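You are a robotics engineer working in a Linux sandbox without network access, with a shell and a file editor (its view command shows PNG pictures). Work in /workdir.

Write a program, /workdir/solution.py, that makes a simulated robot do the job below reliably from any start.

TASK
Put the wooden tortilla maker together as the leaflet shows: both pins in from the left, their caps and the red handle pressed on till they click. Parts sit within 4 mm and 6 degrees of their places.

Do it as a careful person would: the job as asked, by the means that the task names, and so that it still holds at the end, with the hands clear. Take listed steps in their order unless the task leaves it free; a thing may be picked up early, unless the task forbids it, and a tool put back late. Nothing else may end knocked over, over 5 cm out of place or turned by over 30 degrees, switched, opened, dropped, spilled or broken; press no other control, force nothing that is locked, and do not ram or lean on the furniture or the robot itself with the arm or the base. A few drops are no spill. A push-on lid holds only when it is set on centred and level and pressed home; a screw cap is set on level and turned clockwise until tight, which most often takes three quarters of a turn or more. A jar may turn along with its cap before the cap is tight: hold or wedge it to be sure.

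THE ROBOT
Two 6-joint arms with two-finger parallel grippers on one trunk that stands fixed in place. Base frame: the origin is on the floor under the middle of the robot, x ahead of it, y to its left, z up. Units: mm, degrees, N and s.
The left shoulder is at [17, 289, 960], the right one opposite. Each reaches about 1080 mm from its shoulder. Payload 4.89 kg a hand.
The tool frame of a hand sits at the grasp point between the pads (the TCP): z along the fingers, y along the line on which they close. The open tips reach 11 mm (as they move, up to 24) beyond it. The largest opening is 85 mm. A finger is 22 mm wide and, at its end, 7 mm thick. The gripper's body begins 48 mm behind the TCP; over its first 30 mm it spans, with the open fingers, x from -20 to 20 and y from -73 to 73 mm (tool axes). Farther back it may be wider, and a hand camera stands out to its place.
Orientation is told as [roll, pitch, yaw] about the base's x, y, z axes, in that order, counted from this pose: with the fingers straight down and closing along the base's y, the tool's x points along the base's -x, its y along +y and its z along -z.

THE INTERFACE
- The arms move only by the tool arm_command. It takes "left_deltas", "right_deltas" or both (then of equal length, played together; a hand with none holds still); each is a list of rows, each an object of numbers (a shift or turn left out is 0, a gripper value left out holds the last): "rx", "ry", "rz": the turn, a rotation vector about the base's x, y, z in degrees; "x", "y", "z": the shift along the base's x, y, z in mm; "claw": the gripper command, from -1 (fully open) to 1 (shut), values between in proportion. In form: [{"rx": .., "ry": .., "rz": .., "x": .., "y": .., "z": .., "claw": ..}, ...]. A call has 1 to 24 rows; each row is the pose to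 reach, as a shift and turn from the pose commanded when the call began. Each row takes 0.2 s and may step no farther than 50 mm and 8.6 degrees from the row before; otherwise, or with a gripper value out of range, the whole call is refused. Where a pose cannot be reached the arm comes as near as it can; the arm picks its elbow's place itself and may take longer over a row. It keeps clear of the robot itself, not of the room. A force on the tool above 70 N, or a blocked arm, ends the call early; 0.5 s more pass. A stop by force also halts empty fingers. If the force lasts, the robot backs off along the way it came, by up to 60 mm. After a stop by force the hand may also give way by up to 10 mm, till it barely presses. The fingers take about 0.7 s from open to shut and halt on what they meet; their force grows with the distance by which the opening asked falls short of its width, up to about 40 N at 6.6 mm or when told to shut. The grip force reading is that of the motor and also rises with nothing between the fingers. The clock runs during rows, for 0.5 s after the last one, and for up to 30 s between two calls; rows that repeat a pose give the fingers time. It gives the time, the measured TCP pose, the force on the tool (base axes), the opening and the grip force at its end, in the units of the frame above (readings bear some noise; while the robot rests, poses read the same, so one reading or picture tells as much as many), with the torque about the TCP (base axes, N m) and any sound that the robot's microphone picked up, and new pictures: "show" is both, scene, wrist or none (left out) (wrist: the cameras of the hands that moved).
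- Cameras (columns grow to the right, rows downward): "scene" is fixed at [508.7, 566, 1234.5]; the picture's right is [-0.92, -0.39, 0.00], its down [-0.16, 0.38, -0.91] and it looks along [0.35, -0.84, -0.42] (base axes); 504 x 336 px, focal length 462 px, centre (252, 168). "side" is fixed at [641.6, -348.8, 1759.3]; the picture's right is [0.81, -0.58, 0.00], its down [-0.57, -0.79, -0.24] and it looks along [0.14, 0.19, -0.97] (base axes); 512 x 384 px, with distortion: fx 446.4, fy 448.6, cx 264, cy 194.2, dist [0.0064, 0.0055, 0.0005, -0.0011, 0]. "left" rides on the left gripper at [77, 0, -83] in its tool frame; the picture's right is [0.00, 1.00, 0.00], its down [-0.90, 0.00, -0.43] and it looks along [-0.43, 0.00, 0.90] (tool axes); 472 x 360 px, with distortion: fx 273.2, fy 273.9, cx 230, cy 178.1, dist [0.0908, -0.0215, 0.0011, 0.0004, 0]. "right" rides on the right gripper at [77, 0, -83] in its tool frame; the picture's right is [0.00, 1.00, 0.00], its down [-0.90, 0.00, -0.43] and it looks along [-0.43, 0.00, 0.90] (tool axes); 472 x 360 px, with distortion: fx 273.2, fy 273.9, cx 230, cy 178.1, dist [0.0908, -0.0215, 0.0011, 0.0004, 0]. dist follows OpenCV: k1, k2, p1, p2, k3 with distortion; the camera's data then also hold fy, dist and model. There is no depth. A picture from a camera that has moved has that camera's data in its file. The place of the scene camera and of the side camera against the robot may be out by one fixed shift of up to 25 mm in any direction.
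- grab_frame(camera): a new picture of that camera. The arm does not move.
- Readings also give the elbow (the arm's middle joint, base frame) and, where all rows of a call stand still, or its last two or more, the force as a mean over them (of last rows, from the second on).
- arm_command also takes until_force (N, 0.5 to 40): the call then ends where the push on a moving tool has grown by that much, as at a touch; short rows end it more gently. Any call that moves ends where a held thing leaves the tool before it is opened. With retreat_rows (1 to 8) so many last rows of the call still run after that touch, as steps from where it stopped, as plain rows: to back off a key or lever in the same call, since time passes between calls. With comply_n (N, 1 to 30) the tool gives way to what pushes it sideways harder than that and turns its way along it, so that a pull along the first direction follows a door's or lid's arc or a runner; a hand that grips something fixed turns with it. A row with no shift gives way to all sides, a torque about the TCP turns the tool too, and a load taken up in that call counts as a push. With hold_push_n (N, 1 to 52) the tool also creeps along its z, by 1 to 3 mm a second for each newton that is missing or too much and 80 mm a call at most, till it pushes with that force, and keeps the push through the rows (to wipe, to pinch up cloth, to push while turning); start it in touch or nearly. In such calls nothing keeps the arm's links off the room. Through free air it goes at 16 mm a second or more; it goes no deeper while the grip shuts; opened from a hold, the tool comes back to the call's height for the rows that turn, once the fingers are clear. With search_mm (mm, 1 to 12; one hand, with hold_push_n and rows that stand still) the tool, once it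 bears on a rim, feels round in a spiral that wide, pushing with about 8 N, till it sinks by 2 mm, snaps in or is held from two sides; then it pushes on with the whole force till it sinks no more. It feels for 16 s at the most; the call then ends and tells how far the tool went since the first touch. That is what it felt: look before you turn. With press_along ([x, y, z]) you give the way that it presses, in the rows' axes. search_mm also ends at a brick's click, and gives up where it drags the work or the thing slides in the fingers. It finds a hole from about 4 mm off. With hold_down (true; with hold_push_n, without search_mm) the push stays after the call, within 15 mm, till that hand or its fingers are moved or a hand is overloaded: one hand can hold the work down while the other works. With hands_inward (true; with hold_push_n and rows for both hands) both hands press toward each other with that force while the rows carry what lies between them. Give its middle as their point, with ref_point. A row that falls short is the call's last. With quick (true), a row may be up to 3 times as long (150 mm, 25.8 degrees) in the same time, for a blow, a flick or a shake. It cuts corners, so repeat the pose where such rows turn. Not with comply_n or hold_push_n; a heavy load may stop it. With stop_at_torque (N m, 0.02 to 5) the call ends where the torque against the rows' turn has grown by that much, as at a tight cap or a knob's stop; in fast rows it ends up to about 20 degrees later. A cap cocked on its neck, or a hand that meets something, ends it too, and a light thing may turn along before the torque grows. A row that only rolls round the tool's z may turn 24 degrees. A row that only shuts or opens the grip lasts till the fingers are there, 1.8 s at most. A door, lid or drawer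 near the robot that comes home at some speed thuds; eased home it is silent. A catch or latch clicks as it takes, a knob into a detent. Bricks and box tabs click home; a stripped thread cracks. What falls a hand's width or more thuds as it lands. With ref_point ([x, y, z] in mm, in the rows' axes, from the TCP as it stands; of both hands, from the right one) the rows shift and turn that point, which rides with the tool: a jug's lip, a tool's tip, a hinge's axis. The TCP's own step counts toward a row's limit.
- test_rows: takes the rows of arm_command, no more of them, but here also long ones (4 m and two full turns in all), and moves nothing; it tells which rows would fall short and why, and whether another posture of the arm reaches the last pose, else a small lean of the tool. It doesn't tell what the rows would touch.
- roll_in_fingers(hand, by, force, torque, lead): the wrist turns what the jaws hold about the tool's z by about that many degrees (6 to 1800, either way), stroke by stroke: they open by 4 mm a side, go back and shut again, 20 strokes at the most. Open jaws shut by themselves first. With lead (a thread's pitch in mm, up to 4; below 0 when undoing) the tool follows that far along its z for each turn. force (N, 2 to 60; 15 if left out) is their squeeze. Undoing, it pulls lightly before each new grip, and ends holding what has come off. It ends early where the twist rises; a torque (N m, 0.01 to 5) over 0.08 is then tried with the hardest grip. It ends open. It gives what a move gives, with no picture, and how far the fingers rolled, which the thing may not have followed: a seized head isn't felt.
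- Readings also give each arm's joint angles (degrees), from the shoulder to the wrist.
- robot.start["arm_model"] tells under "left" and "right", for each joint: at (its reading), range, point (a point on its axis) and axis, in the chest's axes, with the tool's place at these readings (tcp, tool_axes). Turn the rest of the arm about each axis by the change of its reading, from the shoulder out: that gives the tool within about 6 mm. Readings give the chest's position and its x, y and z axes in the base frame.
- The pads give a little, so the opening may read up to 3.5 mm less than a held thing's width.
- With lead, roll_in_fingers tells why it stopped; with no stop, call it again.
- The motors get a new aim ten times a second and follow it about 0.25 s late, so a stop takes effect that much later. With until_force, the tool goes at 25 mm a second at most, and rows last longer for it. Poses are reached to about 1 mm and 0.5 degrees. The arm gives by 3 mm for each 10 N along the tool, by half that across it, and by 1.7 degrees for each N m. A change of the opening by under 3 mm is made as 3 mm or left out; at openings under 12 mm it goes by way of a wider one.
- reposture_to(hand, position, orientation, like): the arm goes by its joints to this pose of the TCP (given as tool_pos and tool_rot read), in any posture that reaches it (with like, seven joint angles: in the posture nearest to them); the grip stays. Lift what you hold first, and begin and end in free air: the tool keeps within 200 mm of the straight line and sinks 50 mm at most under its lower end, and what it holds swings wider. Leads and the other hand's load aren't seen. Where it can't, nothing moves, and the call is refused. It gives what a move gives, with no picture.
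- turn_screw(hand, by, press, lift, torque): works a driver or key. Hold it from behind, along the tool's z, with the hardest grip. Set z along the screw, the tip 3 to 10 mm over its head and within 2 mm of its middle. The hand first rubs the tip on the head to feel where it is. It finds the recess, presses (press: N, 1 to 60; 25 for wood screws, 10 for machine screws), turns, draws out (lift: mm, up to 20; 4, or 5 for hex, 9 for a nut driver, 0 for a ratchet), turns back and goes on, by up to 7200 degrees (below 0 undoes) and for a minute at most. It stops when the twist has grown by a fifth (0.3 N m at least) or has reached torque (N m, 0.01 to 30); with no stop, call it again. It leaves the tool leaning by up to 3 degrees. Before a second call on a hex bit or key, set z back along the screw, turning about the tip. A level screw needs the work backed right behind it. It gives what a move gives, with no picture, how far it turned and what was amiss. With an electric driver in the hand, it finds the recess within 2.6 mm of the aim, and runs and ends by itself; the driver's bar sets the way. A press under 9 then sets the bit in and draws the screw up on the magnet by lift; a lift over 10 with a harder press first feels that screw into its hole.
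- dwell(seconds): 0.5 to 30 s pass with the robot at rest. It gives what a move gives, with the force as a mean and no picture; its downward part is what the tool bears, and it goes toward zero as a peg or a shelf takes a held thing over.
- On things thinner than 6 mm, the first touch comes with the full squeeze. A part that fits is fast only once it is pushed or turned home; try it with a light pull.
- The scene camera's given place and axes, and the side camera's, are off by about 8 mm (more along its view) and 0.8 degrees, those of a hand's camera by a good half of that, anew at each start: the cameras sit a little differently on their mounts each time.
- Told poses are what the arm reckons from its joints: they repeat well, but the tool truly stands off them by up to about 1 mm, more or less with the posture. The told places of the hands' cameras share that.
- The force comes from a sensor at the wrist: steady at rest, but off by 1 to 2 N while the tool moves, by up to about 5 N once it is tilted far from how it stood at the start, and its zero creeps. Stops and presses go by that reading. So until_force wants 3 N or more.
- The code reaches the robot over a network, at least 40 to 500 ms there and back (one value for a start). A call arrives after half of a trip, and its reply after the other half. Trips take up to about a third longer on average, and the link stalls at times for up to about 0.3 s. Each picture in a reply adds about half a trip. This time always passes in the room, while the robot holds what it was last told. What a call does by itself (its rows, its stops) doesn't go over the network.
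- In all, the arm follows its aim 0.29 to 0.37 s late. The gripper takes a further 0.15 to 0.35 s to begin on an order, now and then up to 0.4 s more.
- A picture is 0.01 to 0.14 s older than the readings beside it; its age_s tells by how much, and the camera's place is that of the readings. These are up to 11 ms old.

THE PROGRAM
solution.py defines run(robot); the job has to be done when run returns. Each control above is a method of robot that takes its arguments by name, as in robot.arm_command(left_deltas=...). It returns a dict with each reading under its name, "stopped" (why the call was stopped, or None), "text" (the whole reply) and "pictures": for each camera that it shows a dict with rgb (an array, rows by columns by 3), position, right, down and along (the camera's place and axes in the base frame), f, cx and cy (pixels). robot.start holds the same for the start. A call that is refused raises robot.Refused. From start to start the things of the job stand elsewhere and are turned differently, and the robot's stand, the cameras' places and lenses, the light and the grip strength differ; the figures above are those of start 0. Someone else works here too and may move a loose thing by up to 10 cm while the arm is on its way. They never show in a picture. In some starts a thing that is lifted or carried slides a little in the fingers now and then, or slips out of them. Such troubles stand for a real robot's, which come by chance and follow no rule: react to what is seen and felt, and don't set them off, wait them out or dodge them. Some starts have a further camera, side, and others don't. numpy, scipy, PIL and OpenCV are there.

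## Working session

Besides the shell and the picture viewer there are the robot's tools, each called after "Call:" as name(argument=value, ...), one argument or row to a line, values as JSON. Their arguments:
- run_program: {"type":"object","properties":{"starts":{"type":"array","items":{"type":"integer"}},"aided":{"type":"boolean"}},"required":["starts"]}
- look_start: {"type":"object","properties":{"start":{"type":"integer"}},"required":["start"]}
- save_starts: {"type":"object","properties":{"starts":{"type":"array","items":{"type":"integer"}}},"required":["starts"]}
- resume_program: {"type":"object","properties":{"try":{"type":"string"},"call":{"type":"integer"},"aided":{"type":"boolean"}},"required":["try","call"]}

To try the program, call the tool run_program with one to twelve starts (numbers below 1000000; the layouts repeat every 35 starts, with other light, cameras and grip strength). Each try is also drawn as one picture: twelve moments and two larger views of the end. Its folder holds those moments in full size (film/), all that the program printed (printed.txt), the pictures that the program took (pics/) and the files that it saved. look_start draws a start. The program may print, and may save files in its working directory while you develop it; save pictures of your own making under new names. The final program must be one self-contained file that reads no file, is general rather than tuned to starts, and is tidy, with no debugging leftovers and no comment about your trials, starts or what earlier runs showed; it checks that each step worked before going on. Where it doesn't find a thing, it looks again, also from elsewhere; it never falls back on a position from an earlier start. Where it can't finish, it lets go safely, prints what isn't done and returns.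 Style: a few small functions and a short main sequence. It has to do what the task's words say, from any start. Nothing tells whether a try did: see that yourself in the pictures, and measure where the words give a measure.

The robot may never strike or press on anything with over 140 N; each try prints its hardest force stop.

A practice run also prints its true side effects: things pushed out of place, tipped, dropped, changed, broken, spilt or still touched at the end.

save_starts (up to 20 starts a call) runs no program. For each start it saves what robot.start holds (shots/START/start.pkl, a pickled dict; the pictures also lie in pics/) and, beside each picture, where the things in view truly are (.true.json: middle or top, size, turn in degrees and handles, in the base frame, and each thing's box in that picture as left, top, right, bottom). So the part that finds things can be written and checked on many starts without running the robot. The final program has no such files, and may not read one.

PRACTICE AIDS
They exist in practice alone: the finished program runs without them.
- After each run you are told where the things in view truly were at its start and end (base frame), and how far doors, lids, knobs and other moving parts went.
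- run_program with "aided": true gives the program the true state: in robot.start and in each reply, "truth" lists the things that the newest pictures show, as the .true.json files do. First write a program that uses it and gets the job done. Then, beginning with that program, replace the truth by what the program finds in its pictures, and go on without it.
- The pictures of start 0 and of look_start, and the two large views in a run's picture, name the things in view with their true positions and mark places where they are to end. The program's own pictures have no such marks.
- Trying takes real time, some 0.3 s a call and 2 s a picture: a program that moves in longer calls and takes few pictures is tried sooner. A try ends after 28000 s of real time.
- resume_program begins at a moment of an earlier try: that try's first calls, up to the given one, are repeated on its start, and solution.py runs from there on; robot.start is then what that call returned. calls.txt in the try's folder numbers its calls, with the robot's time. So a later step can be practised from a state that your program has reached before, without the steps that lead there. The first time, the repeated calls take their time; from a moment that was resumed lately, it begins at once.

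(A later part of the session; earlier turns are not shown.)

```bash
cd /workdir && cmp solution.py tmp/final_042.py && echo same && python -c "import ast;ast.parse(open('solution.py').read());print('parses')" && grep -nE "open\(|np\.load|pickle|truth|imwrite|\.save\(" solution.py; ls runs | tail -13; for d in runs/042_*; do echo "== $d"; cat $d/printed.txt | tail -8; done
```

```text
same
parses
041_start147
042_start148
042_start149
042_start150
042_start151
042_start152
042_start153
042_start154
042_start155
042_start156
042_start157
042_start158
042_start159
== runs/042_start148
An attempt has failed: the block has slipped out of the fingers.
An attempt has failed: the block is no longer where it was.
An attempt has failed: the block has slipped out of the fingers.
The tortilla maker is put together.
== runs/042_start149
The tortilla maker is put together.
== runs/042_start150
The tortilla maker is put together.
== runs/042_start151
An attempt has failed: the block has slipped out of the fingers.
The tortilla maker is put together.
== runs/042_start152
An attempt has failed: the block has slipped out of the fingers.
The tortilla maker is put together.
== runs/042_start153
An attempt has failed: the block has slipped out of the fingers.
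The tortilla maker is put together.
== runs/042_start154
The tortilla maker is put together.
== runs/042_start155
The tortilla maker is put together.
== runs/042_start156
The tortilla maker is put together.
== runs/042_start157
The tortilla maker is put together.
== runs/042_start158
The tortilla maker is put together.
== runs/042_start159
The tortilla maker is put together.
```

View /workdir/runs/042_start148/film.png

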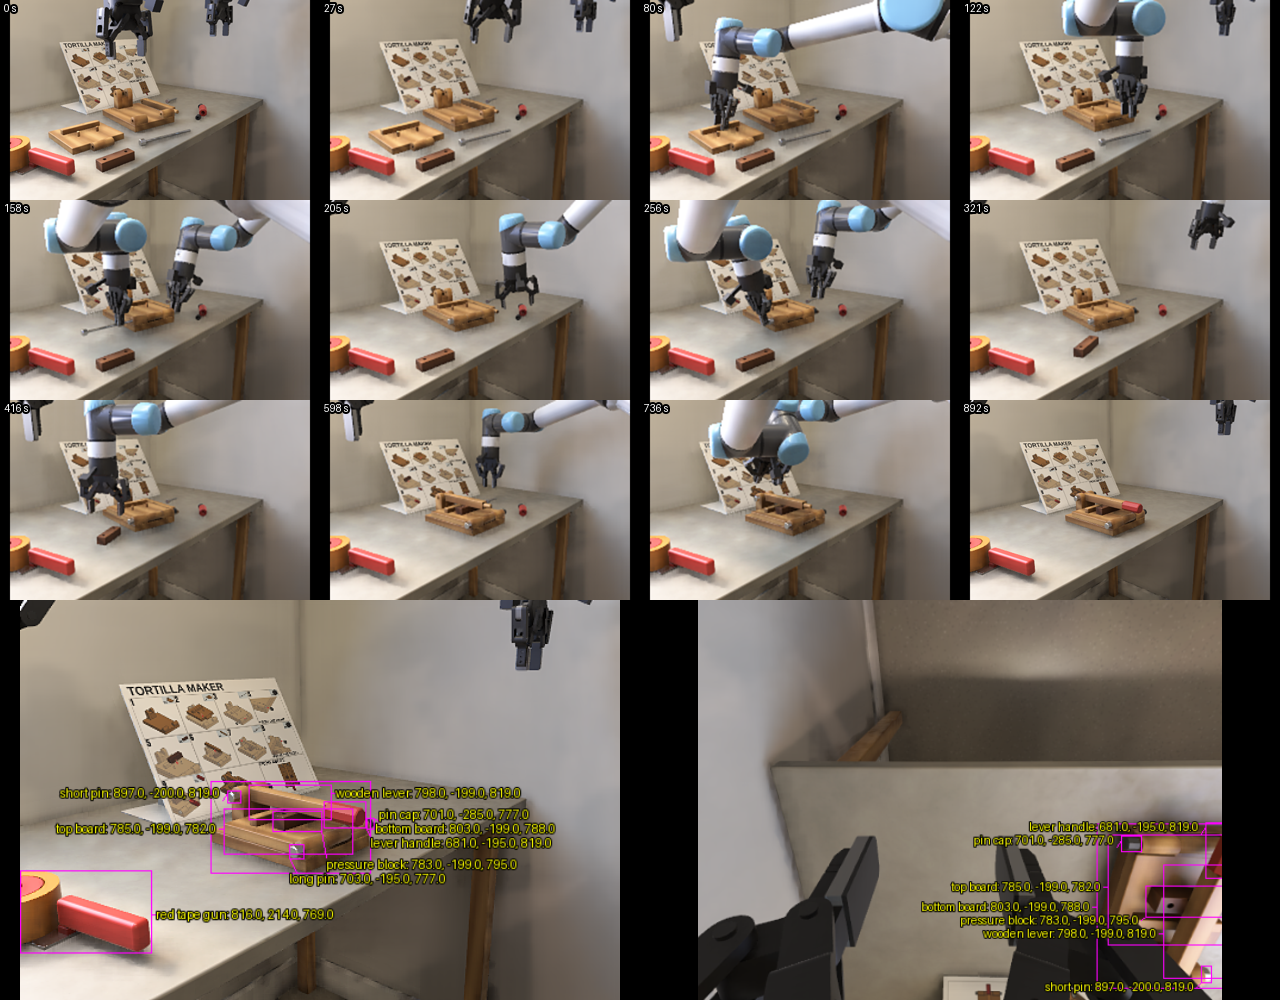

